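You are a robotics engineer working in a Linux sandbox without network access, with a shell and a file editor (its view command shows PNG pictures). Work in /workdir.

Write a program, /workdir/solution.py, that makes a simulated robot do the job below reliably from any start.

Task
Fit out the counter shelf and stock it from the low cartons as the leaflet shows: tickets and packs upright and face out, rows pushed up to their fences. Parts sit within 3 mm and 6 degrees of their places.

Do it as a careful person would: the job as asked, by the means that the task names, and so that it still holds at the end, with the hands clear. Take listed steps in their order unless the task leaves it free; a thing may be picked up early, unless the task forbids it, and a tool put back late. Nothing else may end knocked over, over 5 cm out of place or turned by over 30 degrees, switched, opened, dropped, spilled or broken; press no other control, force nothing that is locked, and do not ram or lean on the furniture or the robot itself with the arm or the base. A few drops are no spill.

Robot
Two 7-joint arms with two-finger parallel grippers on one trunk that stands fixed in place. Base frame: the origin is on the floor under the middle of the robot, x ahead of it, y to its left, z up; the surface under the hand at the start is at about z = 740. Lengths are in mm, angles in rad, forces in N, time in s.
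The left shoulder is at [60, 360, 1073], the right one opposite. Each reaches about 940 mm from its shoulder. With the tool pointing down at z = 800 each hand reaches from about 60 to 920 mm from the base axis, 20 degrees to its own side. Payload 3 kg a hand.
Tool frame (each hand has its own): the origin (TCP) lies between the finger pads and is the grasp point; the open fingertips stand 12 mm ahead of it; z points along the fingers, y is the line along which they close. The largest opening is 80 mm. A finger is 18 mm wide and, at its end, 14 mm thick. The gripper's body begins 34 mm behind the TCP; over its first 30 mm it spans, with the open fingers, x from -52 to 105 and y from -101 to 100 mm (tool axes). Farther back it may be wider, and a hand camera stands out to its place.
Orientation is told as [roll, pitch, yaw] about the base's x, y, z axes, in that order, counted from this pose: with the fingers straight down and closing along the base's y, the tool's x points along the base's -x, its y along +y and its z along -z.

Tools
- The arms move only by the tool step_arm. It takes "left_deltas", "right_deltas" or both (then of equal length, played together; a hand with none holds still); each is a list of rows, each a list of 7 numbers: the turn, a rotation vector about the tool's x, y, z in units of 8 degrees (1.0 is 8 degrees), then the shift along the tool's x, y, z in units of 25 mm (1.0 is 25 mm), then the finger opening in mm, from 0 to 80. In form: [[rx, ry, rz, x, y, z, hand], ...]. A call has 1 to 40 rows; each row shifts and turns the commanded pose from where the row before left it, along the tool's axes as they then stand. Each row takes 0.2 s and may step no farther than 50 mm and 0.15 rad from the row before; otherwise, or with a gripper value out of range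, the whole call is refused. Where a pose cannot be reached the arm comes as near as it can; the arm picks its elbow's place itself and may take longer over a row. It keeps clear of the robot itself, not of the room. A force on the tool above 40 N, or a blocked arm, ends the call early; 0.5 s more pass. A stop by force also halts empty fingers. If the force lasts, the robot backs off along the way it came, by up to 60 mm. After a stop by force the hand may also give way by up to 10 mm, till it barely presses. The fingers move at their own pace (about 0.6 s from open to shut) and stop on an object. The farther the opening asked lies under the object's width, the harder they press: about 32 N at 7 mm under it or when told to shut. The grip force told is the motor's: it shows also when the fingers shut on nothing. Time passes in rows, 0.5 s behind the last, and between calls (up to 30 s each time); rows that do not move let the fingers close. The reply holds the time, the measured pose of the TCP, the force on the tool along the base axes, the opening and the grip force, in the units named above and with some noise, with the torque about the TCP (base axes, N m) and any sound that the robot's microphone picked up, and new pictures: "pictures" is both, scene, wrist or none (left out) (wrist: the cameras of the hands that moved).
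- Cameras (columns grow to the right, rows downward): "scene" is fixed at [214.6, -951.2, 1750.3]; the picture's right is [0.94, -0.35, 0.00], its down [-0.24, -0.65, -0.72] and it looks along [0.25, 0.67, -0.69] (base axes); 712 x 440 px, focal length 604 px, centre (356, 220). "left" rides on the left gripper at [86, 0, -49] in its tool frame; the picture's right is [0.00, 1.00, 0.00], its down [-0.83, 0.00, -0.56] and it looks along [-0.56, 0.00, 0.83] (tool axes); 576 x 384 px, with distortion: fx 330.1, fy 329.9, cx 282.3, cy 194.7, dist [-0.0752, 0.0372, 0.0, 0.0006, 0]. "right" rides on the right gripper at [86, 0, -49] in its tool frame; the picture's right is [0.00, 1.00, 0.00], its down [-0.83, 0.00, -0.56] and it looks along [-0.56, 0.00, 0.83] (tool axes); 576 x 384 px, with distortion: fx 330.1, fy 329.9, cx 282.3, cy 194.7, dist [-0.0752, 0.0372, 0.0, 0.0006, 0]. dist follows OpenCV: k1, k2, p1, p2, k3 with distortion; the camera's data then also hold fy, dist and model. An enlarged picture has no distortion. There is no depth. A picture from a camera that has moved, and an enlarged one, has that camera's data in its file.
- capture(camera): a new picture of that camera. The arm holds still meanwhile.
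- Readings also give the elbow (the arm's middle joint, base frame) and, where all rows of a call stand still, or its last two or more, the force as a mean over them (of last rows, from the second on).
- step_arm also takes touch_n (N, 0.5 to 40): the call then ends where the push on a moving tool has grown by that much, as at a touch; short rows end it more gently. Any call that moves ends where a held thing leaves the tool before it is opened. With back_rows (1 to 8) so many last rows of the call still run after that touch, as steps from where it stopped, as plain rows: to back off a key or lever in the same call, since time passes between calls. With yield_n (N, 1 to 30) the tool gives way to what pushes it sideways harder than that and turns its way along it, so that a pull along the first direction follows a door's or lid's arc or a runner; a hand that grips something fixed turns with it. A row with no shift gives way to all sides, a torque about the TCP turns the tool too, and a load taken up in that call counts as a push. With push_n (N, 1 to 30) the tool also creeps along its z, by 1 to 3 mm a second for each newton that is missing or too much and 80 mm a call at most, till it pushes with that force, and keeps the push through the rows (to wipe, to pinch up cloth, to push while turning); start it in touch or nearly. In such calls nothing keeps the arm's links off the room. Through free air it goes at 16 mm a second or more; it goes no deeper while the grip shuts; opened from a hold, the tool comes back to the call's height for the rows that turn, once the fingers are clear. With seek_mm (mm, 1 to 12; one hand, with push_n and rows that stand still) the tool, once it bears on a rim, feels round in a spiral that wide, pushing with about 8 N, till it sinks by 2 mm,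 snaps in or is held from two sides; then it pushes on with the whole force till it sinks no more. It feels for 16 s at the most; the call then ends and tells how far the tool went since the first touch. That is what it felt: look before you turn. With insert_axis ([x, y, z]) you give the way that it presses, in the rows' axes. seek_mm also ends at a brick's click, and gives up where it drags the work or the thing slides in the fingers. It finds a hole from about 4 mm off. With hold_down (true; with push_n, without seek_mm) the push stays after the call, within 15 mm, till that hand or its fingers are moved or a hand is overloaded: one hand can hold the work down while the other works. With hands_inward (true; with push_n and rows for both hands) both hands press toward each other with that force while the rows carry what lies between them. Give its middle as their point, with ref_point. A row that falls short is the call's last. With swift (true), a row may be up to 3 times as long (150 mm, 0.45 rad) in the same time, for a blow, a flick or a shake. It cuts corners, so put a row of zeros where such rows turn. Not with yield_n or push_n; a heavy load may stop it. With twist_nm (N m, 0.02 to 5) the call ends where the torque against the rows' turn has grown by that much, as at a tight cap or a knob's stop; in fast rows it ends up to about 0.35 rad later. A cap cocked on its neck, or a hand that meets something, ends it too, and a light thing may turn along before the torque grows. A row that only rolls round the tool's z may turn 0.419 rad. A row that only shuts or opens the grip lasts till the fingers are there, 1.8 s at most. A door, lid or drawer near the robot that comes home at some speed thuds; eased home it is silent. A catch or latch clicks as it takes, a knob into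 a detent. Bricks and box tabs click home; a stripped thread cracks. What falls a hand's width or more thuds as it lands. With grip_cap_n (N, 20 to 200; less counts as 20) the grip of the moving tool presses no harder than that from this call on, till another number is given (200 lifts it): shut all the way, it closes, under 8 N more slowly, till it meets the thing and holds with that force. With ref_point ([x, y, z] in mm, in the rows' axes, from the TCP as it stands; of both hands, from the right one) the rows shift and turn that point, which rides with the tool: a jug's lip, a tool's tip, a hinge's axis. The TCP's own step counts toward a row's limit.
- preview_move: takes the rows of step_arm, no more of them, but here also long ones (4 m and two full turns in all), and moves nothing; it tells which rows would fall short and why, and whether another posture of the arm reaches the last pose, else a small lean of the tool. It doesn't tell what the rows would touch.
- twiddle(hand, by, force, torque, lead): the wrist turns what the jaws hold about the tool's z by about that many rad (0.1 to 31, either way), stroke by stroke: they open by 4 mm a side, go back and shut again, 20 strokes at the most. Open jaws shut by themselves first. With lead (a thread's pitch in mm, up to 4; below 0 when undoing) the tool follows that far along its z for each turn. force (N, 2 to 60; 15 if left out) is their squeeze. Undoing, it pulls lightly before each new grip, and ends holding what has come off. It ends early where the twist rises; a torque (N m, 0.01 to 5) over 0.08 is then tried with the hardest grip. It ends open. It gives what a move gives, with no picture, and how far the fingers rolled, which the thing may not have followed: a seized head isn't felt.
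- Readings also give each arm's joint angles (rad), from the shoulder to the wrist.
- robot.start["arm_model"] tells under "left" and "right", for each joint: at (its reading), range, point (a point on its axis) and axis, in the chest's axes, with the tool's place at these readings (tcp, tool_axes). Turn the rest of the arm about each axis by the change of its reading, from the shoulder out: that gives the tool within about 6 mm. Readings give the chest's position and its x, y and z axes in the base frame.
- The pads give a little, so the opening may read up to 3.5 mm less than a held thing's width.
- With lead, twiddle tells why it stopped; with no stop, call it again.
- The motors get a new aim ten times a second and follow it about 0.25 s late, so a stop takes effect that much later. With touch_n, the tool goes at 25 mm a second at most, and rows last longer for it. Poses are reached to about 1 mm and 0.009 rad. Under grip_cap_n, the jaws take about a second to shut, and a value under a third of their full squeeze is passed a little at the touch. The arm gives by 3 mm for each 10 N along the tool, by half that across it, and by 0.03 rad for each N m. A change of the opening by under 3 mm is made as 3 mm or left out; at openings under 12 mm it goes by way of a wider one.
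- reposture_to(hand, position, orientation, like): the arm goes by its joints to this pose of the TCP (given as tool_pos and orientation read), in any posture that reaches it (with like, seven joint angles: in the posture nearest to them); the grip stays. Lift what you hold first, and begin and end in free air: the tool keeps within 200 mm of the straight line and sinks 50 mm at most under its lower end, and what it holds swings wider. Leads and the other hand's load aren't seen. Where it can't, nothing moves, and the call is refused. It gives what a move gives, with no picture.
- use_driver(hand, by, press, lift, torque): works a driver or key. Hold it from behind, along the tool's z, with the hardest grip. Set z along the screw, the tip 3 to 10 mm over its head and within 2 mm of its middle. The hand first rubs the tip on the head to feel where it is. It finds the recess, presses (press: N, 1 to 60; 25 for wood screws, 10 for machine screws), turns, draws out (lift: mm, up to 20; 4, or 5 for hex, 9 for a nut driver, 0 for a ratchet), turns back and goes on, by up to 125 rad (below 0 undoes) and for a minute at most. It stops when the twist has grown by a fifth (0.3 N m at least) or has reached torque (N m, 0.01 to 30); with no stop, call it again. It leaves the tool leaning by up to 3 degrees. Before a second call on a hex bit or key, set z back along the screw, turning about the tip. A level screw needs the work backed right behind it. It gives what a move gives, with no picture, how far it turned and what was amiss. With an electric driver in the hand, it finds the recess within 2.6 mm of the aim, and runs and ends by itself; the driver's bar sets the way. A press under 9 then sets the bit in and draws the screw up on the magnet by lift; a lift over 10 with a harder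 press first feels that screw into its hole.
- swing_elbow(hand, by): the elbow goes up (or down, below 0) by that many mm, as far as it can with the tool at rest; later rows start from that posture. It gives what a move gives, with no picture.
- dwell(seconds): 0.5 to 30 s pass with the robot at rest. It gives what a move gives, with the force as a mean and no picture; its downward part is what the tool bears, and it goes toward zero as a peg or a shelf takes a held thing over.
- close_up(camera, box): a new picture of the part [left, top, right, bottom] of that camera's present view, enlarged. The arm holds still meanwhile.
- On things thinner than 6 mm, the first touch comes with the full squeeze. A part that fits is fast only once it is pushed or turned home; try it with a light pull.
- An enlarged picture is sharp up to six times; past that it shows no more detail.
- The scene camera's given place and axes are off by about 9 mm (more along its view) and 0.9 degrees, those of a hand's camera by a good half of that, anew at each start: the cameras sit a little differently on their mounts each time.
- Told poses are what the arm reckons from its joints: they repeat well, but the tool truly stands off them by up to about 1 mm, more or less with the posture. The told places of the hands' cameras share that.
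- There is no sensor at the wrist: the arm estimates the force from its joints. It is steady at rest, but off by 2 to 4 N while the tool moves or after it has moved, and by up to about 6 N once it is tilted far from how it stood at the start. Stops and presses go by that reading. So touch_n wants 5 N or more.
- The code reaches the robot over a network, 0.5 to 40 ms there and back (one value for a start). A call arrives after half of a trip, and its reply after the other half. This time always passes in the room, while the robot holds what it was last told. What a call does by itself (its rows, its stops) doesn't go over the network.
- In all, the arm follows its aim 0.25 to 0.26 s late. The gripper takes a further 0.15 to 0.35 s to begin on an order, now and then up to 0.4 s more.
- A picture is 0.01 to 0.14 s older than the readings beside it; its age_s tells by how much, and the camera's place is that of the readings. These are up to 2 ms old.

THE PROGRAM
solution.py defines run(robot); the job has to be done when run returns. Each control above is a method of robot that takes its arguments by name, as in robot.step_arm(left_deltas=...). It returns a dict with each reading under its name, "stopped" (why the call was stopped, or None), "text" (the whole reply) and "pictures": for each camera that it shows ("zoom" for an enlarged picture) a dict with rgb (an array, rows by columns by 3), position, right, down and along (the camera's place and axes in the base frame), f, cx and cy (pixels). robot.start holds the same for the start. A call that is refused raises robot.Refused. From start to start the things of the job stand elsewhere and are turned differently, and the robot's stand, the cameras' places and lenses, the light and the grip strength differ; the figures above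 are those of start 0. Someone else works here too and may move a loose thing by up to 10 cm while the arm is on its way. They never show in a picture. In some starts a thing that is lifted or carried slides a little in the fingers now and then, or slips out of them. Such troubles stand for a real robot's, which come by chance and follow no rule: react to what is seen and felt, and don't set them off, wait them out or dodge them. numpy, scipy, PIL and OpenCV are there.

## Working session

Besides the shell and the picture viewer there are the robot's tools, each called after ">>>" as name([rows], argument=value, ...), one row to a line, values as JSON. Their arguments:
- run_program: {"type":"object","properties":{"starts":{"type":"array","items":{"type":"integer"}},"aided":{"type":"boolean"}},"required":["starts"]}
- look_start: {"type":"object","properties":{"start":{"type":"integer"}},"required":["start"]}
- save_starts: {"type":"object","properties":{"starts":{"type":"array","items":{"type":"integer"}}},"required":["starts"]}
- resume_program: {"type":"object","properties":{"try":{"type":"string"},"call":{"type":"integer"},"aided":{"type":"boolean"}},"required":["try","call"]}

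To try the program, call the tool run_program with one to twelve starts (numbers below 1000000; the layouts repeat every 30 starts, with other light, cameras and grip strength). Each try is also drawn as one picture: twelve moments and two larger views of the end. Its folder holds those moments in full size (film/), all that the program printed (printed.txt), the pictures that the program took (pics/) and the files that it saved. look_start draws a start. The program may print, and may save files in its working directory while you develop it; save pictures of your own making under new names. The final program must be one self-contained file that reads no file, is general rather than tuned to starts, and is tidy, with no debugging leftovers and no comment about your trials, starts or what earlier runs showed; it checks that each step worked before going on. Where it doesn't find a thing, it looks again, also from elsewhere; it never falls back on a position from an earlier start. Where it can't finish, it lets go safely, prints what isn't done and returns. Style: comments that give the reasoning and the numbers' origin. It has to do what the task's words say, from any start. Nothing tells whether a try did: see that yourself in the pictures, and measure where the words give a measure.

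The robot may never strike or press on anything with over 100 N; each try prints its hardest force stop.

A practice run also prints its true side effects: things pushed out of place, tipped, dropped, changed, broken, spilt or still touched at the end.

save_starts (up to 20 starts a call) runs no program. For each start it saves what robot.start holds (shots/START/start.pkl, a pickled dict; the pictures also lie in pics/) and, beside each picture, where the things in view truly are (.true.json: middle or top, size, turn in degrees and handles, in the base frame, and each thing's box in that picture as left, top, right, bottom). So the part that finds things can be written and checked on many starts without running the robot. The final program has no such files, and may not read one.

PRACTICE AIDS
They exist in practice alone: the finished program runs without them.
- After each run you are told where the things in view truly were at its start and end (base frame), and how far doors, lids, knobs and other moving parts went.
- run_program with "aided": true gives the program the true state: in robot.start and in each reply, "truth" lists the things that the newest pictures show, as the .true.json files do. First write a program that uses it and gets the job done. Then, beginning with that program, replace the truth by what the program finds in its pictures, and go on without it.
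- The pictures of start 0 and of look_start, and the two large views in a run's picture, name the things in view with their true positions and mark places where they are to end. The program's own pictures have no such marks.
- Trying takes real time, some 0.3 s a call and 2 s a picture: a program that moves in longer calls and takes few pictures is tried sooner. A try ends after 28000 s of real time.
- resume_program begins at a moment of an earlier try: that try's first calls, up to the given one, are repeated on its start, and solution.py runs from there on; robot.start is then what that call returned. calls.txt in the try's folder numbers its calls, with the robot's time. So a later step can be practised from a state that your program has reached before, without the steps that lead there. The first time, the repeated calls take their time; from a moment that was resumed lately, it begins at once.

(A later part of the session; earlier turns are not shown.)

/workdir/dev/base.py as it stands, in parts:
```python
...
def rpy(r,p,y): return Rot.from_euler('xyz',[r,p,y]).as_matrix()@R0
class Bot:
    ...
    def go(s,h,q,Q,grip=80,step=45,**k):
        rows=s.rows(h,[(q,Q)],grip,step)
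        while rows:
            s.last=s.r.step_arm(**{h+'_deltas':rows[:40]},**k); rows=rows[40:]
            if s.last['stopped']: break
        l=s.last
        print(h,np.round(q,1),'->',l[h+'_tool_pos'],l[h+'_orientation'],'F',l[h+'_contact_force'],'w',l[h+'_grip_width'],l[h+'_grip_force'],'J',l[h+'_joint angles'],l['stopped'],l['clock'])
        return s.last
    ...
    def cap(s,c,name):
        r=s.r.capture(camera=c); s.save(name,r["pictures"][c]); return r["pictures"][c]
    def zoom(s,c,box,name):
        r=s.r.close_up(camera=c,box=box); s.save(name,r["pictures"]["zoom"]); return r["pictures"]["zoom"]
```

View /workdir/view/shelf.png

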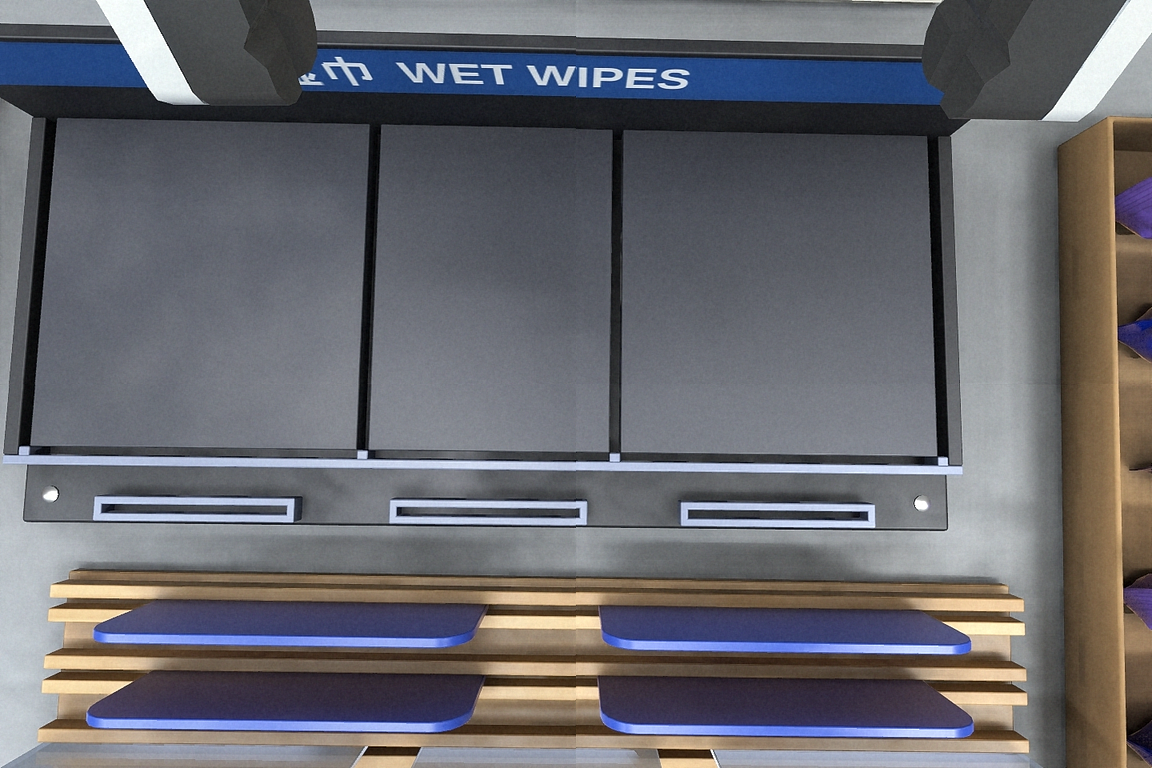

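```bash
cd /workdir; cat > dev/ba0.py <<'E'
import pickle,numpy as np,cv2
from scipy.optimize import least_squares
from scipy.spatial.transform import Rotation as Rot
np.set_printoptions(precision=3,suppress=True,linewidth=200)
D='runs/005_start0'
def obs(n,X,Y):
    x,y=1151-X,767-Y; i,j=int(x>=576),int(y>=384)
    return pickle.load(open(f'{D}/{n}_{i}{j}.pkl','rb'))['pic'],np.array([x-576*i,y-384*j])
def proj(p,m,P):
    A=np.array([p['right'],p['down'],p['along']])
    q=Rot.from_rotvec(m[3:]).as_matrix().T@(A@(P-p['position'])-m[:3])
    return np.array([p['cx']+p['f']*q[0]/q[2],p['cy']+p['f']*q[1]/q[2]])-0.5
pts={
'railRF':[('near',1005,385),('rack',994,153),('back',233,434),('shelf',962,475),('cart',294,309)],
'railLF':[('rack',75,137),('shelf',3,464)],
'hR_bl':[('near',453,439),('rack',723,180),('back',635,405),('shelf',684,503)],
'hR_br':[('near',830,444),('rack',909,182),('back',371,401),('shelf',875,504),('cart',198,333)],
'hR_fr':[('near',831,489),('rack',908,205),('back',377,376),('shelf',875,527),('cart',188,352)],
'hR_fl':[('near',452,486),('rack',723,203),('back',633,379),('shelf',684,526)],
'hM_br':[('near',269,436),('rack',634,178),('back',758,406),('shelf',587,501)],
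'hL_bl':[('rack',164,171),('shelf',95,496)],
'dR_fl':[('near',329,343),('rack',666,129),('back',728,462),('shelf',621,453)],
'dR_fr':[('near',957,349),('rack',970,133),('back',262,457),('shelf',937,456),('cart',265,295)],
'dM_fr':[('near',307,342),('rack',656,129),('back',745,462),('shelf',609,453)],
'dM_fl':[('rack',424,125),('shelf',369,449),('back',1078,465)],
'dL_fl':[('rack',100,120),('shelf',31,446)],
'dR_br':[('shelf',927,136),('cart',336,114),('front',731,150)],
'dR_bl':[('shelf',623,130),('cart',104,110),('front',527,145)],
'dL_bl':[('shelf',57,118),('front',153,137)],
'wall_tr':[('front',760,57),('cart',326,10)],
'band_br':[('front',751,108),('cart',333,72)],
'rack_br':[('near',1104,617),('rack',1045,279),('back',208,318),('shelf',1024,597),('cart',334,427)],
'rack_fr':[('rack',1043,501),('front',1039,532),('cart',265,695)],
'rack_fl':[('rack',123,490),],
'tick_blue_r':[('rack',980,502),('front',897,418),('back',382,67)],
'tick_blue_l':[('rack',792,500),('front',622,414),('back',573,71)],
'base_fr':[('near',969,492),('rack',976,214),('back',274,385),('shelf',947,530),('cart',292,370)],
}
pts.pop('rack_fl')
names=list(pts); O=[(k,*obs(*o)) for k,n in enumerate(names) for o in pts[n]]
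def res(x):
    return np.concatenate([proj(p,x[:6],x[6+3*k:9+3*k])-uv for k,p,uv in O]+[x[:3]/5*0.5])
x0=np.r_[np.zeros(6),np.tile([600,-100,760.],len(names))]
s=least_squares(res,x0,loss='soft_l1')
print(s.x[:3],np.degrees(s.x[3:6]),np.std(s.fun))
for k,n in enumerate(names): print(n,s.x[6+3*k:9+3*k],[np.round(s.fun[2*i:2*i+2],1).tolist() for i,o in enumerate(O) if o[0]==k])
E
python3 dev/ba0.py
```

```text
[ 5.378 -1.228 18.357] [-0.244 -0.847 -0.796] 1.2332857670814954
railRF [ 609.899 -214.113  764.707] [[-0.8, -0.5], [0.2, 0.3], [-0.7, -2.2], [-1.2, 0.8], [4.3, -1.8]]
railLF [608.98  213.078 767.018] [[-0.1, -0.0], [0.1, 0.0]]
hR_bl [595.644 -85.867 763.617] [[0.0, -0.9], [-0.1, 0.8], [1.0, -0.1], [3.2, 0.9]]
hR_br [ 595.706 -173.72   763.849] [[-0.9, 0.0], [1.0, 0.1], [0.4, -0.8], [0.4, -0.5], [1.4, -0.3]]
hR_fr [ 585.14  -173.815  763.571] [[0.8, -0.1], [0.3, 0.7], [0.5, 0.2], [-0.1, -1.2], [-1.0, 0.5]]
hR_fl [584.921 -85.873 763.517] [[-0.4, -0.2], [0.1, 1.0], [0.2, 0.1], [3.3, -0.2]]
hM_br [595.766 -43.79  763.918] [[-0.2, -1.2], [-0.1, 0.6], [-1.0, -0.5], [-0.5, 0.4]]
hL_bl [595.214 174.883 763.27 ] [[-0.1, -0.0], [0.1, 0.0]]
dR_fl [617.563 -58.048 766.196] [[0.1, 0.7], [0.5, -0.7], [2.0, 1.0], [1.0, 0.5]]
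dR_fr [ 618.112 -201.293  766.88 ] [[-0.2, 0.2], [0.1, -0.2], [-2.0, 0.5], [-0.4, 0.2], [-1.4, 0.4]]
dM_fr [617.626 -53.032 766.15 ] [[0.2, 0.3], [1.2, -0.5], [3.0, 0.6], [0.1, 0.8]]
dM_fl [617.55   53.796 766.062] [[-0.8, -0.1], [0.1, -0.5], [-0.3, -0.3]]
dL_fl [617.034 201.9   766.821] [[-0.3, -0.1], [0.3, 0.1]]
dR_br [ 767.374 -201.024  766.936] [[0.1, -0.1], [-0.4, -0.2], [0.3, 0.6]]
dR_bl [767.101 -57.634 766.683] [[0.7, -0.3], [-0.3, 0.3], [-0.6, 0.2]]
dL_bl [766.976 203.06  766.373] [[0.2, -0.1], [-0.4, -0.1]]
wall_tr [ 774.351 -211.828  825.83 ] [[0.3, 0.8], [-0.2, -0.5]]
band_br [ 763.497 -209.098  796.481] [[0.2, 0.5], [-0.2, -0.4]]
rack_br [ 552.407 -246.678  754.215] [[0.3, 0.1], [0.3, 0.5], [0.3, 1.0], [0.7, -1.7], [-2.4, 0.9]]
rack_fr [ 443.937 -246.247  754.105] [[0.6, 0.8], [-3.3, -1.1], [0.8, 2.0]]
tick_blue_r [ 450.703 -187.881  796.835] [[0.2, 0.1], [-1.1, 0.3], [-2.1, -0.3]]
tick_blue_l [ 450.657 -108.411  796.731] [[0.2, -0.5], [-0.4, 0.3], [-0.4, -0.4]]
base_fr [ 583.056 -213.371  752.733] [[-0.4, 0.3], [0.0, -1.9], [-0.3, -2.3], [-1.1, -0.2], [10.0, -0.2]]
```

```bash
cd /workdir; sed -e "s/p\['f'\]\*q/p['f']*(1+m[6])*q/g; s/m\[3:\]/m[3:6]/; s/x\[:6\]/x[:7]/; s/6+3\*k:9+3\*k/7+3*k:10+3*k/g; s/np.zeros(6)/np.zeros(7)/" -e "s/,('cart',292,370)//; s/,('cart',294,309)//" dev/ba0.py > dev/ba1.py; echo "print(s.x[6])" >> dev/ba1.py; python3 dev/ba1.py | cut -c1-150
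```

```text
[ 5.636 -1.286 17.321] [-0.299 -0.913 -0.767] 0.8175958949904272
railRF [ 609.86  -213.428  765.947] [[-0.3, -0.8], [0.3, 0.9], [-1.3, -0.9], [-1.3, 0.2]]
railLF [609.369 213.004 766.517] [[-0.0, -0.0], [0.0, 0.0]]
hR_bl [595.783 -85.834 764.106] [[-0.1, -0.8], [-0.0, 1.0], [0.7, -0.1], [3.1, 0.6]]
hR_br [ 595.773 -173.652  764.171] [[-0.8, 0.1], [1.1, 0.2], [0.5, -1.0], [0.2, -0.9], [2.7, -0.4]]
hR_fr [ 585.181 -173.857  763.73 ] [[0.6, -0.0], [0.3, 0.6], [0.8, -0.2], [-0.4, -1.5], [-0.1, 0.1]]
hR_fl [585.084 -85.853 764.025] [[-0.6, -0.1], [0.2, 1.3], [0.1, 0.1], [3.2, -0.6]]
hM_br [595.955 -43.833 764.435] [[-0.3, -1.1], [-0.0, 1.0], [-1.2, -0.5], [-0.5, 0.0]]
hL_bl [595.584 174.806 762.784] [[-0.1, -0.0], [0.1, 0.0]]
dR_fl [617.687 -58.036 766.649] [[-0.0, 0.8], [0.7, -0.4], [1.6, 1.1], [1.0, 0.2]]
dR_fr [ 618.165 -201.35   767.132] [[-0.1, 0.2], [-0.0, -0.2], [-1.6, 0.1], [-0.7, -0.0], [-0.6, 0.3]]
dM_fr [617.739 -53.013 766.571] [[0.1, 0.3], [1.4, -0.2], [2.7, 0.6], [0.3, 0.5]]
dM_fl [617.733  53.589 766.447] [[-0.6, 0.2], [0.4, -0.8], [-0.1, -0.3]]
dL_fl [617.418 201.815 766.343] [[-0.3, -0.1], [0.3, 0.1]]
dR_br [ 767.69  -201.35   766.766] [[-0.1, 0.0], [-0.1, -0.4], [0.2, 0.4]]
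dR_bl [767.558 -57.996 766.402] [[0.3, -0.0], [0.1, 0.1], [-0.5, -0.1]]
dL_bl [767.171 202.33  766.501] [[-0.1, 0.0], [0.1, 0.0]]
wall_tr [ 774.747 -212.162  825.745] [[0.3, 0.7], [-0.2, -0.5]]
band_br [ 763.967 -209.443  796.355] [[0.2, 0.4], [-0.1, -0.3]]
rack_br [ 552.451 -246.477  754.662] [[0.6, 0.1], [0.3, 0.5], [0.8, 1.0], [0.4, -2.3], [-1.2, 0.8]]
rack_fr [ 444.069 -246.267  754.044] [[0.7, 0.8], [-2.6, -0.9], [0.8, 1.4]]
tick_blue_r [ 450.729 -187.895  796.937] [[0.1, -0.1], [-0.8, 0.4], [-1.5, -0.6]]
tick_blue_l [ 450.717 -108.354  796.873] [[0.2, -0.8], [-0.3, 0.4], [-0.2, -0.6]]
base_fr [ 583.439 -212.034  755.054] [[-0.1, 0.4], [0.0, -0.1], [-1.1, -0.2], [-1.2, -0.5]]
0.004442440885451022
```

```bash
cd /workdir; cat > dev/m2.py <<'E'
import pickle,numpy as np,cv2
ims=[]
for s in range(6):
  for c in ['left','right']:
    d=pickle.load(open(f'shots/{s*5+1}/start.pkl','rb'))
    ims.append(d['pictures'][c]['rgb'][::-1,::-1,::-1].copy())
cv2.imwrite('view/a.jpg',np.vstack([np.hstack(ims[i:i+4]) for i in range(0,12,4)]))
E
python3 dev/m2.py
```

```text
(no output)
```

View /workdir/view/a.jpg

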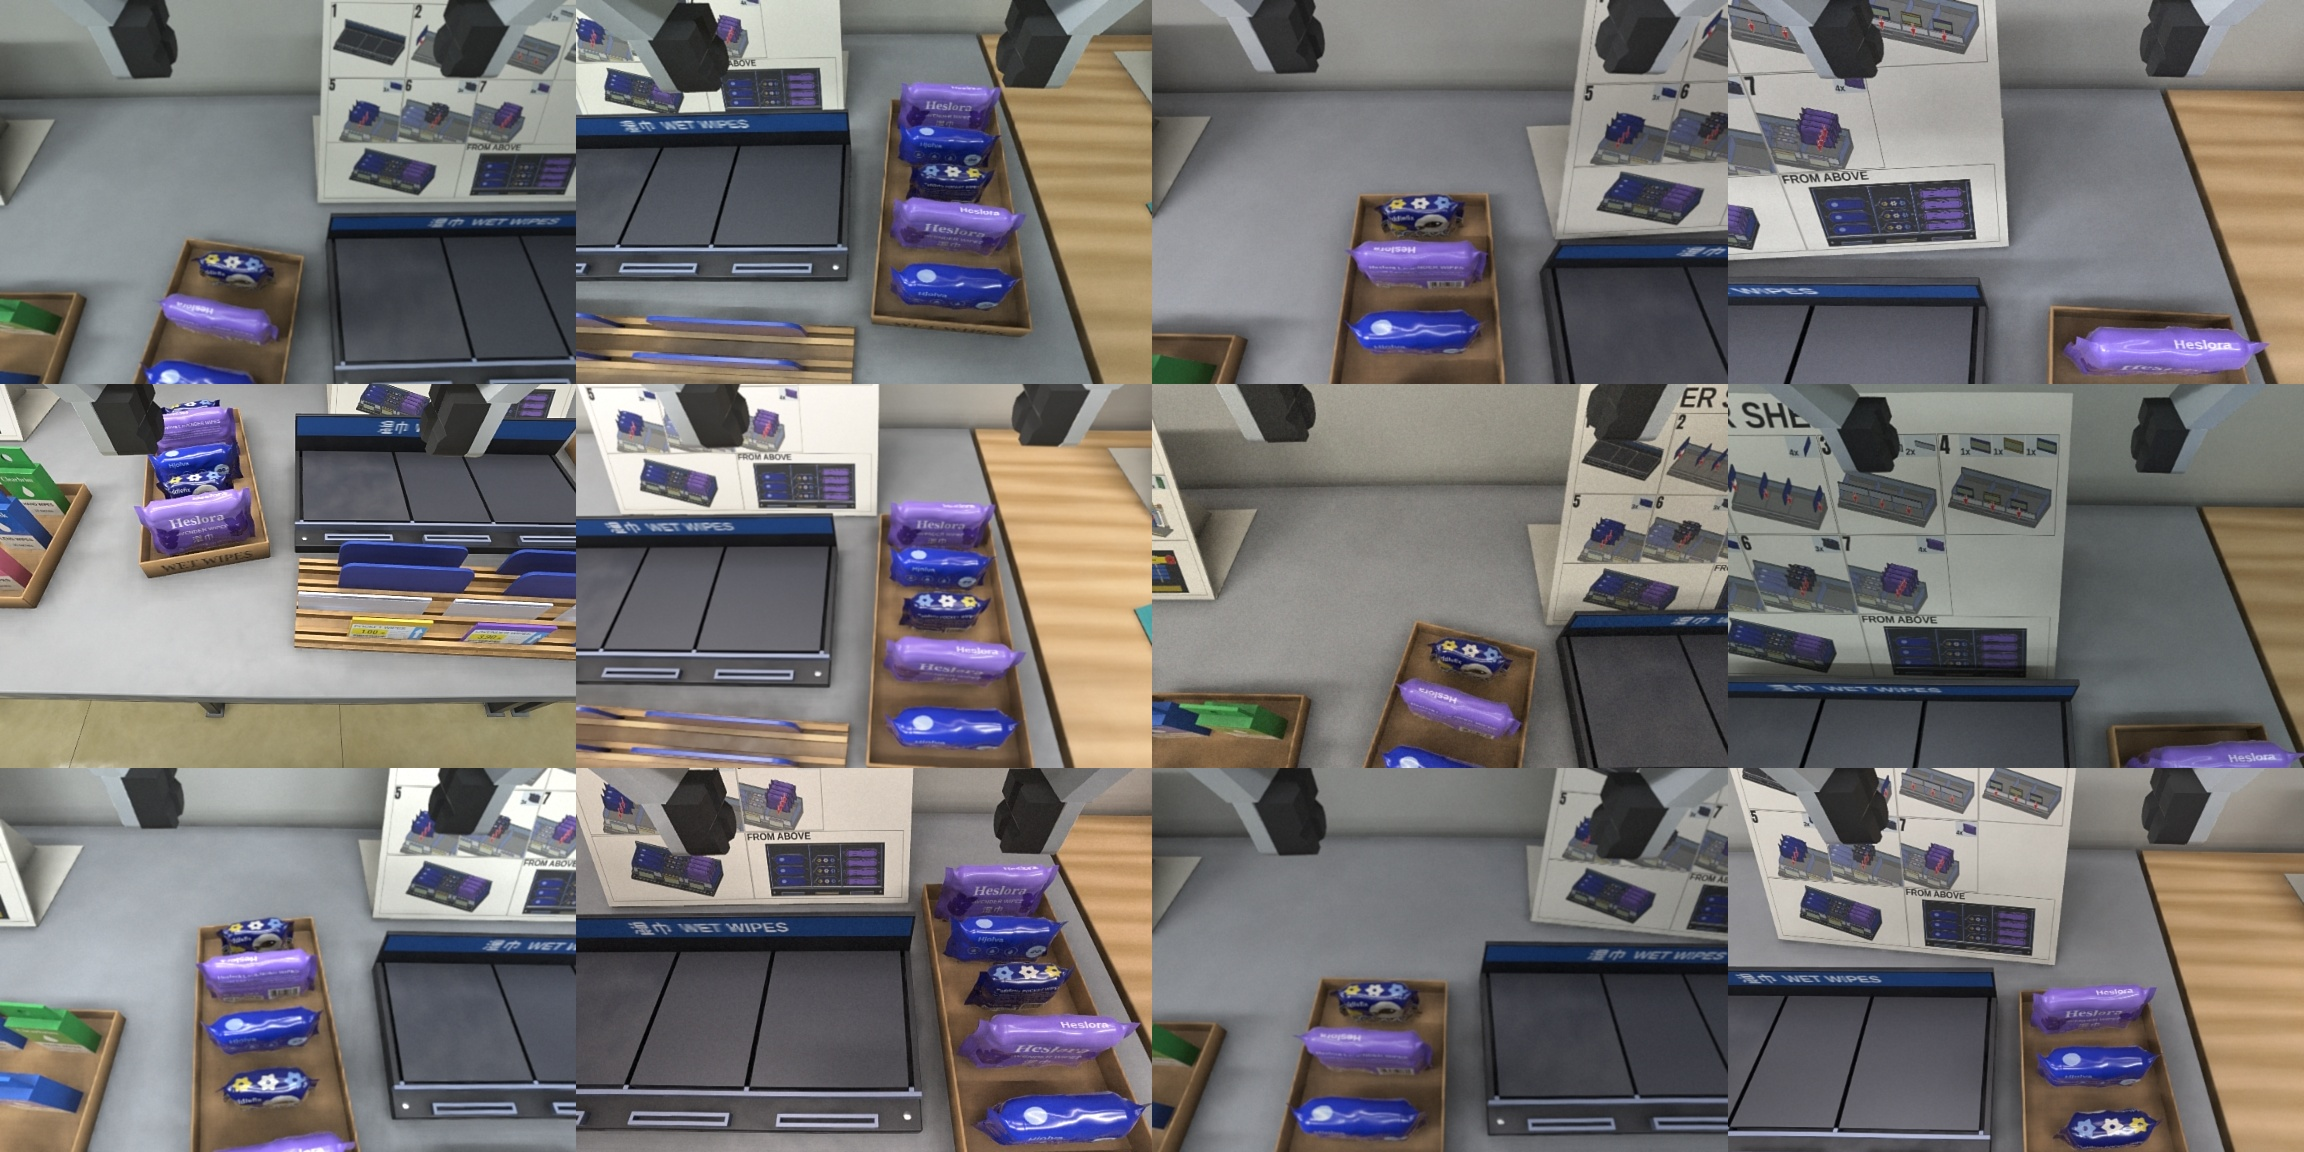

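```bash
cd /workdir; cat dev/base.py > solution.py; cat >> solution.py <<'E'
def run(robot):
    b=Bot(robot)
    T=robot.start['truth']; f=[t for t in T if t['name'].startswith('short')][0]
    yaw=np.radians(f['yaw']+90); Z=Rot.from_euler('z',yaw).as_matrix()
    o=np.array([*f['centre'][:2],0])+Z@[134.5,24,0]
    S=lambda u,v,z:o+Z@[u,v,z]
    pickle.dump((o,yaw,T),open('truth.pkl','wb'))
    def still(h,n=1,g=80):
        b.last=l=robot.step_arm(**{h+'_deltas':[[0,0,0,0,0,0,g]]*n}); print('  still',l[h+'_tool_pos'],l[h+'_orientation'],l[h+'_contact_force'],l['clock'])
    b.go('left',[430,250,1150],rpy(0,0.2,0)); b.go('right',[430,-170,1150],rpy(0,0.2,0))
    b.cap('left','left_0'); b.cap('right','right_0')
    for h,s in [('left',1),('right',-1)]:
        oh='right' if s==1 else 'left'
        b.go(oh,[380,-s*400,1100],rpy(0,0,0))
        V=[((40,s*90,930),(0,0,0)),((20,s*60,900),(0,0,-s*1.57)),((75,s*207,835),(0,0,0)),((75,s*57,835),(0,0,0)),((-3,s*132,850),(0,0,-s*1.57)),((0,s*150,900),(0,0,s*1.3)),((-10,s*100,900),(0,0.5,0)),((-80,s*60,930),(0,-0.2,0))]
        for i,(p,e) in enumerate(V):
            b.go(h,S(*p),rpy(e[0],e[1],e[2]+yaw)); still(h)
            if i in (1,2):
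                for k in range(3): still(h,3)
            b.cap(h,f'{h}_{i+1}')
            if i in(2,4,6): b.zoom(h,[144,0,432,192] if i!=6 else [144,96,432,288],f'{h}_{i+1}z')
            if i==3:
                for d in [0.3,0.3,0.3,-0.3,-0.3,-0.3,1,-1]:
                    b.last=l=robot.step_arm(**{h+'_deltas':[[0,0,0,d/25,d/25,0,80]]}); print('  step',d,l[h+'_tool_pos'],l[h+'_orientation'],l[h+'_contact_force'],l['clock'])
        b.go(h,[380,s*400,1100],rpy(0,0,0))
E
```

```text
(no output)
```

>>> run_program(starts=[4], aided=true)

```text
start 4: the program ran to its end; ended at 90 s after 90 calls; force stops 0; side effects: none; picture: runs/006_start4/film.png
truly, at the start (base frame, mm): lane divider middle [363.0, 100.0, 774.0], turned -90.0 degrees; lane divider middle [363.0, -100.0, 774.0], turned -90.0 degrees; lane divider middle [394.0, 100.0, 774.0], turned -90.0 degrees; lane divider middle [394.0, -100.0, 774.0], turned -90.0 degrees; long front fence middle [332.0, 149.0, 767.0], turned -90.0 degrees; blue price ticket middle [301.0, -125.0, 771.0], turned -90.0 degrees; short front fence middle [332.0, 0.0, 767.0], turned -90.0 degrees; yellow price ticket middle [301.0, 125.0, 771.0], turned -90.0 degrees; long front fence middle [332.0, -149.0, 767.0], turned -90.0 degrees; purple price ticket middle [301.0, 0.0, 771.0], turned -90.0 degrees; lavender wipes pack middle [386.0, 331.0, 787.0], turned -76.0 degrees; pocket wipes pack middle [448.0, 344.0, 777.0], turned -79.0 degrees; travel wipes pack middle [509.0, 358.0, 776.0], turned -76.0 degrees; lavender wipes pack middle [571.0, 372.0, 787.0], turned 102.0 degrees; pocket wipes pack middle [632.0, 386.0, 777.0], turned -75.0 degrees; travel wipes pack middle [354.0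, -328.0, 776.0], turned -91.0 degrees
truly, at the end (base frame, mm): lane divider middle [363.0, 100.0, 774.0], turned -90.0 degrees; lane divider middle [363.0, -100.0, 774.0], turned -90.0 degrees; lane divider middle [394.0, 100.0, 774.0], turned -90.0 degrees; lane divider middle [394.0, -100.0, 774.0], turned -90.0 degrees; long front fence middle [332.0, 149.0, 767.0], turned -90.0 degrees; blue price ticket middle [301.0, -125.0, 771.0], turned -90.0 degrees; short front fence middle [332.0, 0.0, 767.0], turned -90.0 degrees; yellow price ticket middle [301.0, 125.0, 771.0], turned -90.0 degrees; long front fence middle [332.0, -149.0, 767.0], turned -90.0 degrees; purple price ticket middle [301.0, 0.0, 771.0], turned -90.0 degrees; lavender wipes pack middle [386.0, 331.0, 787.0], turned -76.0 degrees; pocket wipes pack middle [448.0, 344.0, 777.0], turned -79.0 degrees; travel wipes pack middle [509.0, 358.0, 776.0], turned -76.0 degrees; lavender wipes pack middle [571.0, 372.0, 787.0], turned 102.0 degrees; pocket wipes pack middle [632.0, 386.0, 777.0], turned -75.0 degrees; travel wipes pack middle [354.0, -328.0, 776.0], turned -91.0 degrees
1.9, 2.1, -0.2] 56.1
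  still [486.3, -36.7, 900.4] [0.003, -0.003, 1.569] [1.8, 2.1, -0.2] 57.2
right [ 541.5 -183.   835. ] -> [541.7, -183.6, 835.9] [0.002, -0.007, -0.005] F [1.4, 2.6, 0.1] w 80.0 0.0 J [0.236, 0.318, 0.108, 2.356, -0.075, 0.463, 0.41] None 60.1
  still [541.6, -183.4, 835.7] [0.0, -0.007, 0.0] [1.8, 2.7, 0.5] 60.8
  still [541.6, -183.4, 835.8] [0.0, -0.007, 0.0] [1.8, 2.7, 0.5] 61.9
  still [541.6, -183.4, 835.8] [0.0, -0.007, 0.0] [1.9, 2.8, 0.6] 63.0
  still [541.6, -183.4, 835.8] [0.0, -0.007, 0.0] [1.8, 2.7, 0.6] 64.2
right [541.5 -33.  835. ] -> [541.4, -33.5, 834.3] [0.0, 0.003, 0.0] F [3.7, 1.1, -0.9] w 80.0 0.1 J [0.45, 0.469, 0.143, 2.098, -0.115, 0.583, 0.674] None 66.2
  still [541.2, -32.6, 834.4] [0.0, 0.001, 0.0] [3.9, 0.7, -1.7] 67.7
  step 0.3 [541.2, -32.6, 834.4] [0.0, 0.003, 0.0] [3.8, 0.7, -1.7] 68.4
  step 0.3 [540.8, -31.8, 834.4] [0.0, 0.001, 0.0] [3.8, 0.7, -1.0] 69.1
  step 0.3 [540.8, -31.8, 834.3] [0.0, 0.003, 0.0] [3.8, 0.7, -1.0] 69.8
  step -0.3 [540.8, -31.8, 834.4] [0.0, 0.001, 0.0] [3.9, 0.8, -1.0] 70.6
  step -0.3 [541.3, -32.7, 834.5] [0.0, 0.003, 0.0] [3.0, 0.9, -0.3] 71.3
  step -0.3 [541.3, -32.7, 834.6] [0.0, 0.001, 0.0] [2.9, 0.9, -0.3] 72.0
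  step 1 [540.9, -31.7, 834.4] [0.0, 0.001, 0.0] [3.2, 0.9, 0.4] 72.7
  step -1 [541.3, -32.6, 834.3] [0.0, 0.003, 0.0] [1.3, -0.4, -1.0] 73.4
right [ 463.5 -108.   850. ] -> [463.8, -108.3, 850.2] [0.004, 0.004, 1.573] F [4.0, 1.9, -0.1] w 80.0 0.1 J [0.075, 0.23, 0.454, 2.475, -0.225, 0.475, -0.853] None 76.3
  still [463.8, -108.1, 850.2] [0.004, 0.004, 1.567] [4.0, 1.9, 0.2] 77.0
right [ 466.5 -126.   900. ] -> [465.8, -125.8, 900.8] [0.002, 0.0, -1.302] F [3.2, -0.2, -0.3] w 80.0 0.0 J [0.323, 0.059, 0.199, 2.503, -0.023, 0.578, 1.841] None 81.8
  still [465.7, -125.7, 900.8] [0.001, 0.0, -1.297] [3.3, 0.3, 0.1] 82.5
right [456.5 -76.  900. ] -> [457.2, -75.8, 900.0] [0.0, 0.494, 0.007] F [5.6, -1.5, 1.1] w 80.0 0.0 J [0.227, 0.318, 0.321, 2.105, 0.164, 1.166, 0.452] None 85.0
  still [457.2, -75.8, 900.1] [0.0, 0.492, 0.002] [5.5, -0.9, 1.1] 85.7
right [386.5 -36.  930. ] -> [386.0, -36.2, 931.1] [-0.003, -0.199, -0.002] F [3.8, 2.5, -1.5] w 80.0 0.0 J [0.368, -0.079, 0.433, 2.609, -0.244, 0.48, 1.016] None 87.2
  still [386.3, -36.5, 930.7] [-0.002, -0.195, -0.002] [3.1, 1.4, -1.8] 87.9
right [ 380 -400 1100] -> [380.8, -400.4, 1098.8] [0.008, -0.004, 0.004] F [4.1, 2.8, -0.6] w 80.0 0.1 J [0.122, -0.764, -0.218, 2.669, -0.15, 1.227, 0.012] None 90.3
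```

```bash
cd /workdir; head -48 runs/*start4/printed.txt | sed 's/ w 79.*J/ J/' | cut -c1-170
```

```text
left [ 430  250 1150] -> [430.3, 250.0, 1149.8] [0.002, 0.197, 0.0] F [-0.3, 0.0, -1.2] w 80.0 0.1 J [0.143, -0.421, 0.101, 2.265, 0.086, 1.489, 0.218] None 1.7
right [ 430 -170 1150] -> [429.3, -169.5, 1150.3] [0.004, 0.194, -0.004] F [2.8, 2.0, -0.3] w 80.0 0.0 J [0.236, -0.346, 0.175, 2.197, 0.138, 1.464, 0.372] None 3.5
right [ 380 -400 1100] -> [380.5, -400.8, 1100.5] [0.0, 0.005, 0.007] F [1.5, 0.2, -0.9] w 80.0 0.0 J [0.033, -0.75, -0.138, 2.662, -0.099, 1.232, -0.04] None 5.2
left [506.5 114.  930. ] -> [505.7, 113.1, 930.4] [-0.004, 0.003, -0.003] F [-2.2, -1.4, 0.0] w 80.0 0.1 J [0.225, 0.099, 0.278, 2.349, -0.037, 0.698, 0.527] None 7.0
  still [506.0, 113.1, 930.4] [-0.004, 0.002, -0.001] [-2.0, -1.6, -0.3] 7.8
left [486.5  84.  900. ] -> [486.7, 83.8, 900.7] [0.0, 0.002, -1.574] F [-0.7, 0.1, 1.0] w 80.0 0.0 J [0.155, 0.169, 0.414, 2.367, -0.119, 0.625, -0.915] None 10.7
  still [486.7, 83.8, 900.7] [0.0, 0.002, -1.571] [-0.6, 0.0, 0.9] 11.4
  still [486.7, 83.8, 900.7] [0.0, 0.002, -1.571] [-0.6, 0.1, 1.0] 12.5
  still [486.7, 83.8, 900.7] [0.0, 0.002, -1.571] [-0.6, 0.0, 1.0] 13.6
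  still [486.7, 83.8, 900.7] [0.0, 0.002, -1.571] [-0.6, 0.0, 1.0] 14.7
left [541.5 231.  835. ] -> [541.6, 231.6, 834.7] [-0.004, -0.002, 0.004] F [-0.7, -0.7, 0.1] w 80.0 0.1 J [0.173, 0.291, 0.082, 2.403, -0.049, 0.445, 0.298] None 17.6
  still [541.5, 231.4, 834.7] [-0.002, -0.002, 0.0] [-0.5, -0.6, 0.1] 18.4
  still [541.5, 231.4, 834.7] [-0.002, -0.002, 0.0] [-0.5, -0.6, 0.1] 19.4
  still [541.6, 231.4, 834.7] [-0.002, -0.002, 0.0] [-0.5, -0.6, 0.0] 20.6
  still [541.5, 231.4, 834.7] [-0.002, -0.002, 0.0] [-0.5, -0.6, 0.0] 21.7
left [541.5  81.  835. ] -> [541.6, 80.7, 834.4] [0.0, 0.0, 0.0] F [-0.8, 0.9, 0.2] w 80.0 0.0 J [0.398, 0.415, 0.122, 2.194, -0.098, 0.538, 0.595] None 23.0
  still [541.6, 80.7, 834.7] [-0.002, -0.002, -0.002] [-0.7, 0.2, -0.1] 23.7
  step 0.3 [541.6, 80.8, 834.8] [-0.002, -0.002, 0.0] [-0.7, 0.2, -0.1] 24.4
  step 0.3 [541.0, 81.6, 834.7] [-0.002, -0.002, 0.0] [-0.5, -0.2, 0.0] 25.2
  step 0.3 [541.0, 81.7, 834.8] [-0.002, -0.002, 0.0] [-0.6, -0.2, 0.0] 25.9
  step -0.3 [541.0, 81.6, 834.7] [-0.002, -0.002, 0.0] [-0.6, -0.2, -0.1] 26.6
  step -0.3 [541.0, 81.7, 834.7] [-0.002, -0.002, 0.0] [-0.6, -0.1, 0.0] 27.3
  step -0.3 [541.6, 80.8, 834.9] [-0.002, -0.002, 0.0] [-0.6, 0.2, -0.2] 28.0
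  step 1 [541.3, 81.9, 834.7] [-0.002, -0.002, 0.0] [-0.5, -0.3, 0.0] 28.7
  step -1 [541.6, 80.8, 834.7] [-0.002, -0.002, 0.0] [-0.6, 0.3, -0.4] 29.4
left [463.5 156.  850. ] -> [463.7, 156.5, 850.2] [0.004, 0.002, -1.574] F [-0.8, -0.8, -1.1] w 80.0 0.1 J [0.028, 0.169, 0.414, 2.559, -0.171, 0.431, -0.983] None 32.3
  still [463.7, 156.0, 850.2] [0.002, 0.004, -1.571] [-1.0, -0.8, -1.1] 33.0
left [466.5 174.  900. ] -> [466.9, 174.5, 901.1] [0.002, 0.005, 1.302] F [-1.8, -0.1, -1.9] w 80.0 0.0 J [0.192, 0.005, 0.236, 2.571, 0.007, 0.565, 1.723] None 37.8
  still [467.0, 174.5, 901.0] [0.002, 0.005, 1.299] [-1.7, 0.0, -1.9] 38.5
left [456.5 124.  900. ] -> [456.0, 123.5, 900.9] [0.001, 0.503, -0.004] F [-1.2, 1.5, -1.6] w 80.0 0.1 J [0.155, 0.262, 0.311, 2.182, 0.152, 1.169, 0.379] None 41.0
  still [456.1, 123.8, 900.6] [0.004, 0.502, 0.002] [-1.1, 1.6, -1.7] 41.7
left [386.5  84.  930. ] -> [387.0, 84.3, 929.3] [-0.002, -0.202, 0.003] F [-0.4, -0.4, -1.5] w 80.0 0.1 J [0.253, -0.178, 0.483, 2.724, -0.127, 0.426, 0.852] None 43.5
  still [387.1, 84.1, 929.4] [-0.002, -0.201, 0.002] [-0.8, -0.8, -1.2] 44.2
left [ 380  400 1100] -> [380.3, 400.1, 1099.6] [-0.005, -0.003, -0.007] F [-0.5, -2.0, -0.7] w 80.0 0.1 J [0.063, -0.759, -0.164, 2.669, -0.115, 1.225, -0.024] None 46.3
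left [ 380  400 1100] -> [380.4, 400.2, 1100.6] [0.007, 0.0, 0.003] F [-0.7, -1.1, -0.9] w 80.0 0.1 J [0.059, -0.757, -0.154, 2.665, -0.12, 1.23, -0.01] None 47.0
right [506.5 -66.  930. ] -> [507.2, -65.4, 930.1] [0.0, 0.0, 0.002] F [3.4, 0.9, 0.4] w 80.0 0.1 J [0.305, 0.168, 0.278, 2.26, -0.07, 0.721, 0.63] None 49.5
  still [507.1, -65.6, 930.0] [0.0, 0.0, 0.002] [3.3, 0.8, -0.2] 50.2
right [486.5 -36.  900. ] -> [486.2, -36.6, 900.1] [0.004, -0.002, 1.574] F [1.8, 2.0, -1.2] w 80.0 0.1 J [0.188, 0.246, 0.456, 2.269, -0.169, 0.66, -0.808] None 53.2
  still [486.4, -36.7, 900.4] [0.003, -0.003, 1.569] [1.9, 2.2, -0.3] 53.9
  still [486.4, -36.7, 900.4] [0.003, -0.003, 1.569] [1.9, 2.1, -0.3] 55.0
  still [486.4, -36.7, 900.4] [0.003, -0.003, 1.569] [1.9, 2.1, -0.2] 56.1
  still [486.3, -36.7, 900.4] [0.003, -0.003, 1.569] [1.8, 2.1, -0.2] 57.2
right [ 541.5 -183.   835. ] -> [541.7, -183.6, 835.9] [0.002, -0.007, -0.005] F [1.4, 2.6, 0.1] w 80.0 0.0 J [0.236, 0.318, 0.108, 2.356, -0.075, 0.463, 0.41] None 60.1
  still [541.6, -183.4, 835.7] [0.0, -0.007, 0.0] [1.8, 2.7, 0.5] 60.8
  still [541.6, -183.4, 835.8] [0.0, -0.007, 0.0] [1.8, 2.7, 0.5] 61.9
  still [541.6, -183.4, 835.8] [0.0, -0.007, 0.0] [1.9, 2.8, 0.6] 63.0
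  still [541.6, -183.4, 835.8] [0.0, -0.007, 0.0] [1.8, 2.7, 0.6] 64.2
right [541.5 -33.  835. ] -> [541.4, -33.5, 834.3] [0.0, 0.003, 0.0] F [3.7, 1.1, -0.9] w 80.0 0.1 J [0.45, 0.469, 0.143, 2.098, -0.115, 0.583, 0.674] None 66.2
```

```bash
cd /workdir
cat > dev/geo.py <<'E'
import pickle,numpy as np,cv2,glob,sys
from scipy.optimize import least_squares
from scipy.ndimage import map_coordinates,gaussian_filter1d
from scipy.spatial.transform import Rotation as Rot
np.set_printoptions(precision=3,suppress=True,linewidth=200)
def proj(p,m,P,fs=0,off=(0,0)):
    A=np.array([p['right'],p['down'],p['along']])
    q=((P-p['position'])@A.T-m[:3])@Rot.from_rotvec(m[3:6]).as_matrix()
    x,y=q[:,0]/q[:,2],q[:,1]/q[:,2]; o=np.zeros(2)
    bad=(q[:,2]<5)|(abs(x)>1.2)|(abs(y)>0.9)
    if 'dist' in p:
        k1,k2,p1,p2,k3=p['dist']; r=x*x+y*y; k=1+k1*r+k2*r*r
        x,y=x*k+2*p1*x*y+p2*(r+2*x*x),y*k+p1*(r+2*y*y)+2*p2*x*y; o=np.array(off)
    uv=np.c_[p['cx']+p['f']*(1+fs)*x,p['cy']+p.get('fy',p['f'])*(1+fs)*y]-0.5+o
    uv[bad]=-1e3
    return uv
def center(p,m): return p['position']+np.array([p['right'],p['down'],p['along']]).T@m[:3]
G0=dict(g1=55.5,g2=204.5,gw=5.,r0=-8.,r1=-4.,rl=213.,rz=0.,hu=-27.3,hv=130.,hl=44.,hw=5.3,hil=41.,hiw=2.,hz=-2.5,bloom=0.,fs=0.,ox=0.,oy=0.,D=150.)
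def model(g):
    S=[] # a,b, outward normal (bright inside), wall depth
    def rect(u0,u1,v0,v1,z,sides='flrb',sg=1,tag=''):
        for s in sides:
            a,b,n={'f':((u0,v0),(u0,v1),(-1,0)),'b':((u1,v0),(u1,v1),(1,0)),'r':((u0,v0),(u1,v0),(0,-1)),'l':((u0,v1),(u1,v1),(0,1))}[s]
            S.append(([*a,z],[*b,z],[sg*n[0],sg*n[1],0],tag+s))
    w=g['gw']/2
    for v0,v1 in [(-g['g2'],-g['g1']),(-g['g1'],g['g1']),(g['g1'],g['g2'])]:
        rect(0,g['D'],v0+w,v1-w,0,'flrb',tag='deck')
        rect(g['r0'],g['r1'],v0+w,v1-w,g['rz'],'fb',tag='rail')
    rect(g['r0'],g['r1'],-g['rl'],g['rl'],g['rz'],'',tag='rail')
    for v in (-g['hv'],0,g['hv']):
        rect(g['hu']-g['hw'],g['hu']+g['hw'],v-g['hl'],v+g['hl'],g['hz'],tag='hold')
        rect(g['hu']-g['hiw'],g['hu']+g['hiw'],v-g['hil'],v+g['hil'],g['hz'],sg=-1,tag='hin')
    return S
S0=model(G0); NS=[max(1,int(np.linalg.norm(np.subtract(s[0],s[1]))/4)) for s in S0]
IDX=np.concatenate([[i]*n for i,n in enumerate(NS)]); FR=np.concatenate([(np.arange(n)+1)/(n+1) for n in NS])
NRM=np.array([s[2] for s in S0],float)[IDX]; TAG=np.array([s[3] for s in S0])[IDX]
def points(g):
    S=model(g); a=np.array([s[0] for s in S])[IDX]; b=np.array([s[1] for s in S])[IDX]; return a+(b-a)*FR[:,None]
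def world(sh,P): return P@Rot.from_euler('z',sh[3]).as_matrix().T+sh[:3]
def measure(p,m,sh,g,R):
    P=world(sh,points(g)); Z=Rot.from_euler('z',sh[3]).as_matrix(); N=NRM@Z.T; T=np.cross(N,[0,0,1])
    pr=lambda X:proj(p,m,X,g['fs'],(g['ox'],g['oy']))
    uv=pr(P); t=pr(P+T*.5)-uv; t/=np.linalg.norm(t,axis=1)[:,None]+1e-9; n=np.c_[-t[:,1],t[:,0]]
    n*=np.sign(np.sum((pr(P+N*.5)-uv)*n,1))[:,None]
    gray=p['rgb'].astype(np.float32).mean(2)
    s=np.arange(-R-3,R+3.01,0.25)
    X=uv[:,None,None]+n[:,None,None]*s[None,:,None,None]+t[:,None,None]*np.array([-1,0,1.])[None,None,:,None]
    prof=map_coordinates(gray,[X[...,1],X[...,0]],order=1).mean(2)
    d=-gaussian_filter1d(prof,3,axis=1,order=1)*4; d[:,abs(s)>R]=0
    k=d.argmax(1); i=np.arange(len(k)); pk=d[i,k]; a,c=d[i,k-1],d[i,np.minimum(k+1,len(s)-1)]
    off=s[k]+0.25*0.5*(a-c)/(a-2*pk+c-1e-9)
    ok=(uv[:,0]>6)&(uv[:,0]<570)&(uv[:,1]>6)&(uv[:,1]<378)&(pk>4)&(abs(off)<R-0.3)
    if 'dist' in p: ok&=~((uv[:,1]>280)&(abs(uv[:,0]-288)>80))
    facing=np.sum((center(p,m)-P)*N,1)>0
    wall=np.abs(np.sum((pr(P-[0,0,8])-uv)*n,1))
    ok&=~facing|(wall>5)|np.char.startswith(TAG,'deck')
    return np.where(ok)[0],(uv+n*off[:,None])[ok],n[ok],facing[ok]
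def template():
    T=np.zeros((4*190,4*440),np.float32)+0.25 # u -35..155 ; v -220..220
    def box(u0,u1,v0,v1,c): T[int(4*(u0+35)):int(4*(u1+35)),int(4*(v0+220)):int(4*(v1+220))]=c
    box(-35,155,-220,220,.5);box(-34,155,-213,213,.25);box(-4,150,-207,207,.05); box(150,155,-213,213,.1)
    for a,b in[(-202,-58),(-53,53),(58,202)]: box(0,150,a,b,.33)
    box(-8,-4,-213,213,.75)
    for v in(-130,0,130): box(-32.6,-22,v-44,v+44,.75); box(-29.3,-25.3,v-41,v+41,.15)
    return cv2.resize(T,(220,95),interpolation=cv2.INTER_AREA)
TP=template()
def bp(a): return cv2.GaussianBlur(a,(0,0),0.8)-cv2.GaussianBlur(a,(0,0),3)
def coarse(p,m,sh):
    best=(-1,); gray=p['rgb'].astype(np.float32).mean(2); M=30
    for sc in np.arange(0.86,1.15,0.015):
      for dy in np.radians([-2,-1,0,1,2]):
        u,v=np.meshgrid(np.arange(-34-2*M,155+2*M,2.),np.arange(-219-2*M,220+2*M,2.),indexing='ij')
        s2=sh+[0,0,0,dy]
        uv=proj(p,m,world(s2,np.c_[u.ravel(),v.ravel(),0*u.ravel()]*sc)).reshape(*u.shape,2).astype(np.float32)
        im=bp(cv2.remap(gray,uv[...,0],uv[...,1],1,borderMode=cv2.BORDER_REPLICATE))
        ins=((uv[...,0]>0)&(uv[...,0]<575)&(uv[...,1]>0)&(uv[...,1]<383)).astype(np.uint8); im*=cv2.erode(ins,np.ones((9,9)))
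        r=cv2.matchTemplate(np.tanh(im/12),bp(TP),cv2.TM_CCORR); _,mx,_,(j,i)=cv2.minMaxLoc(r)
        if mx>best[0]:
            sl=(slice(i,i+95,6),slice(j,j+220,6)); ok=ins[sl].ravel()>0
            best=(mx,np.c_[u[M:M+95:6,M:M+220:6].ravel(),v[M:M+95:6,M:M+220:6].ravel(),0*ok][ok],uv[sl].reshape(-1,2)[ok],sc)
    return best
def load(D,h): return [pickle.load(open(f,'rb'))['pic'] for f in sorted(glob.glob(f'{D}/{h}_*.pkl'))]
if __name__=='__main__':
  for D in sys.argv[1:]:
   o,yaw,T=pickle.load(open(D+'/truth.pkl','rb'))
   for h in['left','right']:
    pics=load(D,h); sh=np.array([o[0],o[1],766.5,yaw]); m=np.zeros(6)
    C=[(p,coarse(p,m,sh)) for p in [q for q in pics if 'dist' in q][:3]+[pics[-1]]]
    s=least_squares(lambda x:np.concatenate([(proj(p,x[:6],world(x[6:],c[1]))-c[2]).ravel() for p,c in C]+[x[:3]/2,[(x[8]-766.5)*10]]),np.r_[m,sh],loss='soft_l1',x_scale=[1,1,1,.003,.003,.003,1,1,1,.003])
    m,sh=s.x[:6],s.x[6:]; print(h,'coarse',m,sh,np.std(s.fun))
    g=dict(G0); keys=list(g); dv=np.zeros((len(pics),6))
    for R in(5,3,2):
        ms=[measure(p,m+dv[i],sh,g,R*(1 if 'dist' in p else 2)) for i,p in enumerate(pics)]
        def res(x,split=False):
            gg=dict(zip(keys,x[10:10+len(keys)])); P=world(x[6:10],points(gg)); d=x[10+len(keys):].reshape(-1,6)
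            r=[np.sum((proj(p,x[:6]+d[i],P[k],gg['fs'],(gg['ox'],gg['oy']))-uv)*n,1)+gg['bloom'] for i,(p,(k,uv,n,_)) in enumerate(zip(pics,ms))]
            if split: return r
            r=np.concatenate(r)/0.3; r=np.sign(r)*np.sqrt(np.log1p(r*r))
            return np.concatenate([r*0.5,(d/[.2,.2,.2,.0007,.0007,.0007]).ravel()])
        xs=np.r_[[1,1,1,.003,.003,.003,1,1,1,.003],[.003 if k=='fs' else 1 for k in keys],np.tile([1,1,1,.003,.003,.003],len(pics))]
        s=least_squares(res,np.r_[m,sh,[g[k] for k in keys],dv.ravel()],x_scale=xs,max_nfev=15)
        x=s.x; m,sh=x[:6],x[6:10]; g=dict(zip(keys,x[10:10+len(keys)])); dv=x[10+len(keys):].reshape(-1,6)
    print(h,m[:3],np.degrees(m[3:]),sh-[o[0],o[1],0,yaw],'dv',dv.std(0)*[1,1,1,1e3,1e3,1e3]); print('  ',' '.join(f'{k}={v:.2f}' if k!='fs' else f'fs={v:.4f}' for k,v in g.items()))
    r=np.concatenate(res(x,True)); tg=np.concatenate([TAG[k[0]] for k in ms]); fc=np.concatenate([k[3] for k in ms])
    print('  ',' '.join(f'{t}{"F" if f else ""}:{np.median(r[(tg==t)&(fc==f)]):.2f}/{np.median(abs(r[(tg==t)&(fc==f)])):.2f}' for t in sorted(set(tg)) for f in(0,1) if ((tg==t)&(fc==f)).any()))
    pickle.dump((m,sh,g,dv),open(f'{D}/cal{h}.pk','wb'))
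E
time python3 dev/geo.py runs/006_start4
```

```text
left coarse [ 2.341  1.511  2.885 -0.003  0.006  0.003] [465.853  -1.314 766.465  -0.001] 0.5164103801284339
left [2.155 1.552 2.985] [-0.306  0.433  0.382] [  0.078 -24.449 768.426  -0.   ] dv [0.15  0.096 0.096 0.208 0.497 0.314]
   g1=56.02 g2=204.06 gw=5.20 r0=-8.14 r1=-4.28 rl=-23760792.80 rz=0.06 hu=-27.27 hv=130.07 hl=43.91 hw=5.13 hil=40.80 hiw=2.10 hz=-3.10 bloom=0.19 fs=-0.0009 ox=0.04 oy=-0.22 D=149.56
   deckb:0.02/0.08 deckf:-0.04/0.08 deckfF:0.00/0.13 deckl:-0.02/0.06 decklF:-0.00/0.07 deckr:-0.00/0.08 hinb:-0.11/0.12 hinbF:0.03/0.07 hinf:0.04/0.05 hinfF:0.03/0.17 hinl:0.01/0.06 hinlF:0.01/0.01 hinr:-0.04/0.04 hinrF:0.01/0.08 holdb:-0.06/0.10 holdbF:-0.25/0.25 holdf:0.12/0.14 holdfF:-0.08/0.08 holdl:0.23/0.23 holdlF:-0.08/0.08 holdr:-0.01/0.06 railb:-0.01/0.08 railf:0.05/0.06 railfF:-0.04/0.08
right coarse [ 0.218 -2.555 -7.225 -0.003 -0.002 -0.006] [467.784   0.911 766.438   0.005] 0.44126706885376166
right [ 1.283 -2.272 -7.988] [-0.009 -0.208 -0.284] [  0.6   -23.127 767.295   0.   ] dv [0.078 0.067 0.102 0.249 0.272 0.251]
   g1=56.00 g2=204.07 gw=5.27 r0=-8.15 r1=-4.33 rl=510141830.72 rz=0.10 hu=-27.33 hv=130.03 hl=43.85 hw=5.14 hil=40.81 hiw=2.10 hz=-3.03 bloom=0.30 fs=-0.0014 ox=0.12 oy=-0.11 D=149.39
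   deckb:0.01/0.07 deckf:-0.07/0.12 deckfF:-0.00/0.13 deckl:-0.01/0.08 decklF:0.06/0.13 deckr:-0.00/0.07 deckrF:0.01/0.06 hinb:-0.11/0.13 hinbF:-0.01/0.05 hinf:0.06/0.13 hinfF:0.14/0.17 hinl:-0.04/0.11 hinlF:0.00/0.11 hinr:0.11/0.15 hinrF:-0.05/0.09 holdb:-0.04/0.08 holdf:0.20/0.22 holdfF:-0.00/0.12 holdl:0.05/0.18 holdr:-0.01/0.16 holdrF:-0.08/0.09 railb:-0.01/0.09 railf:0.08/0.11 railfF:-0.06/0.08
real	0m12.551s
user	0m20.013s
sys	0m0.168s
```

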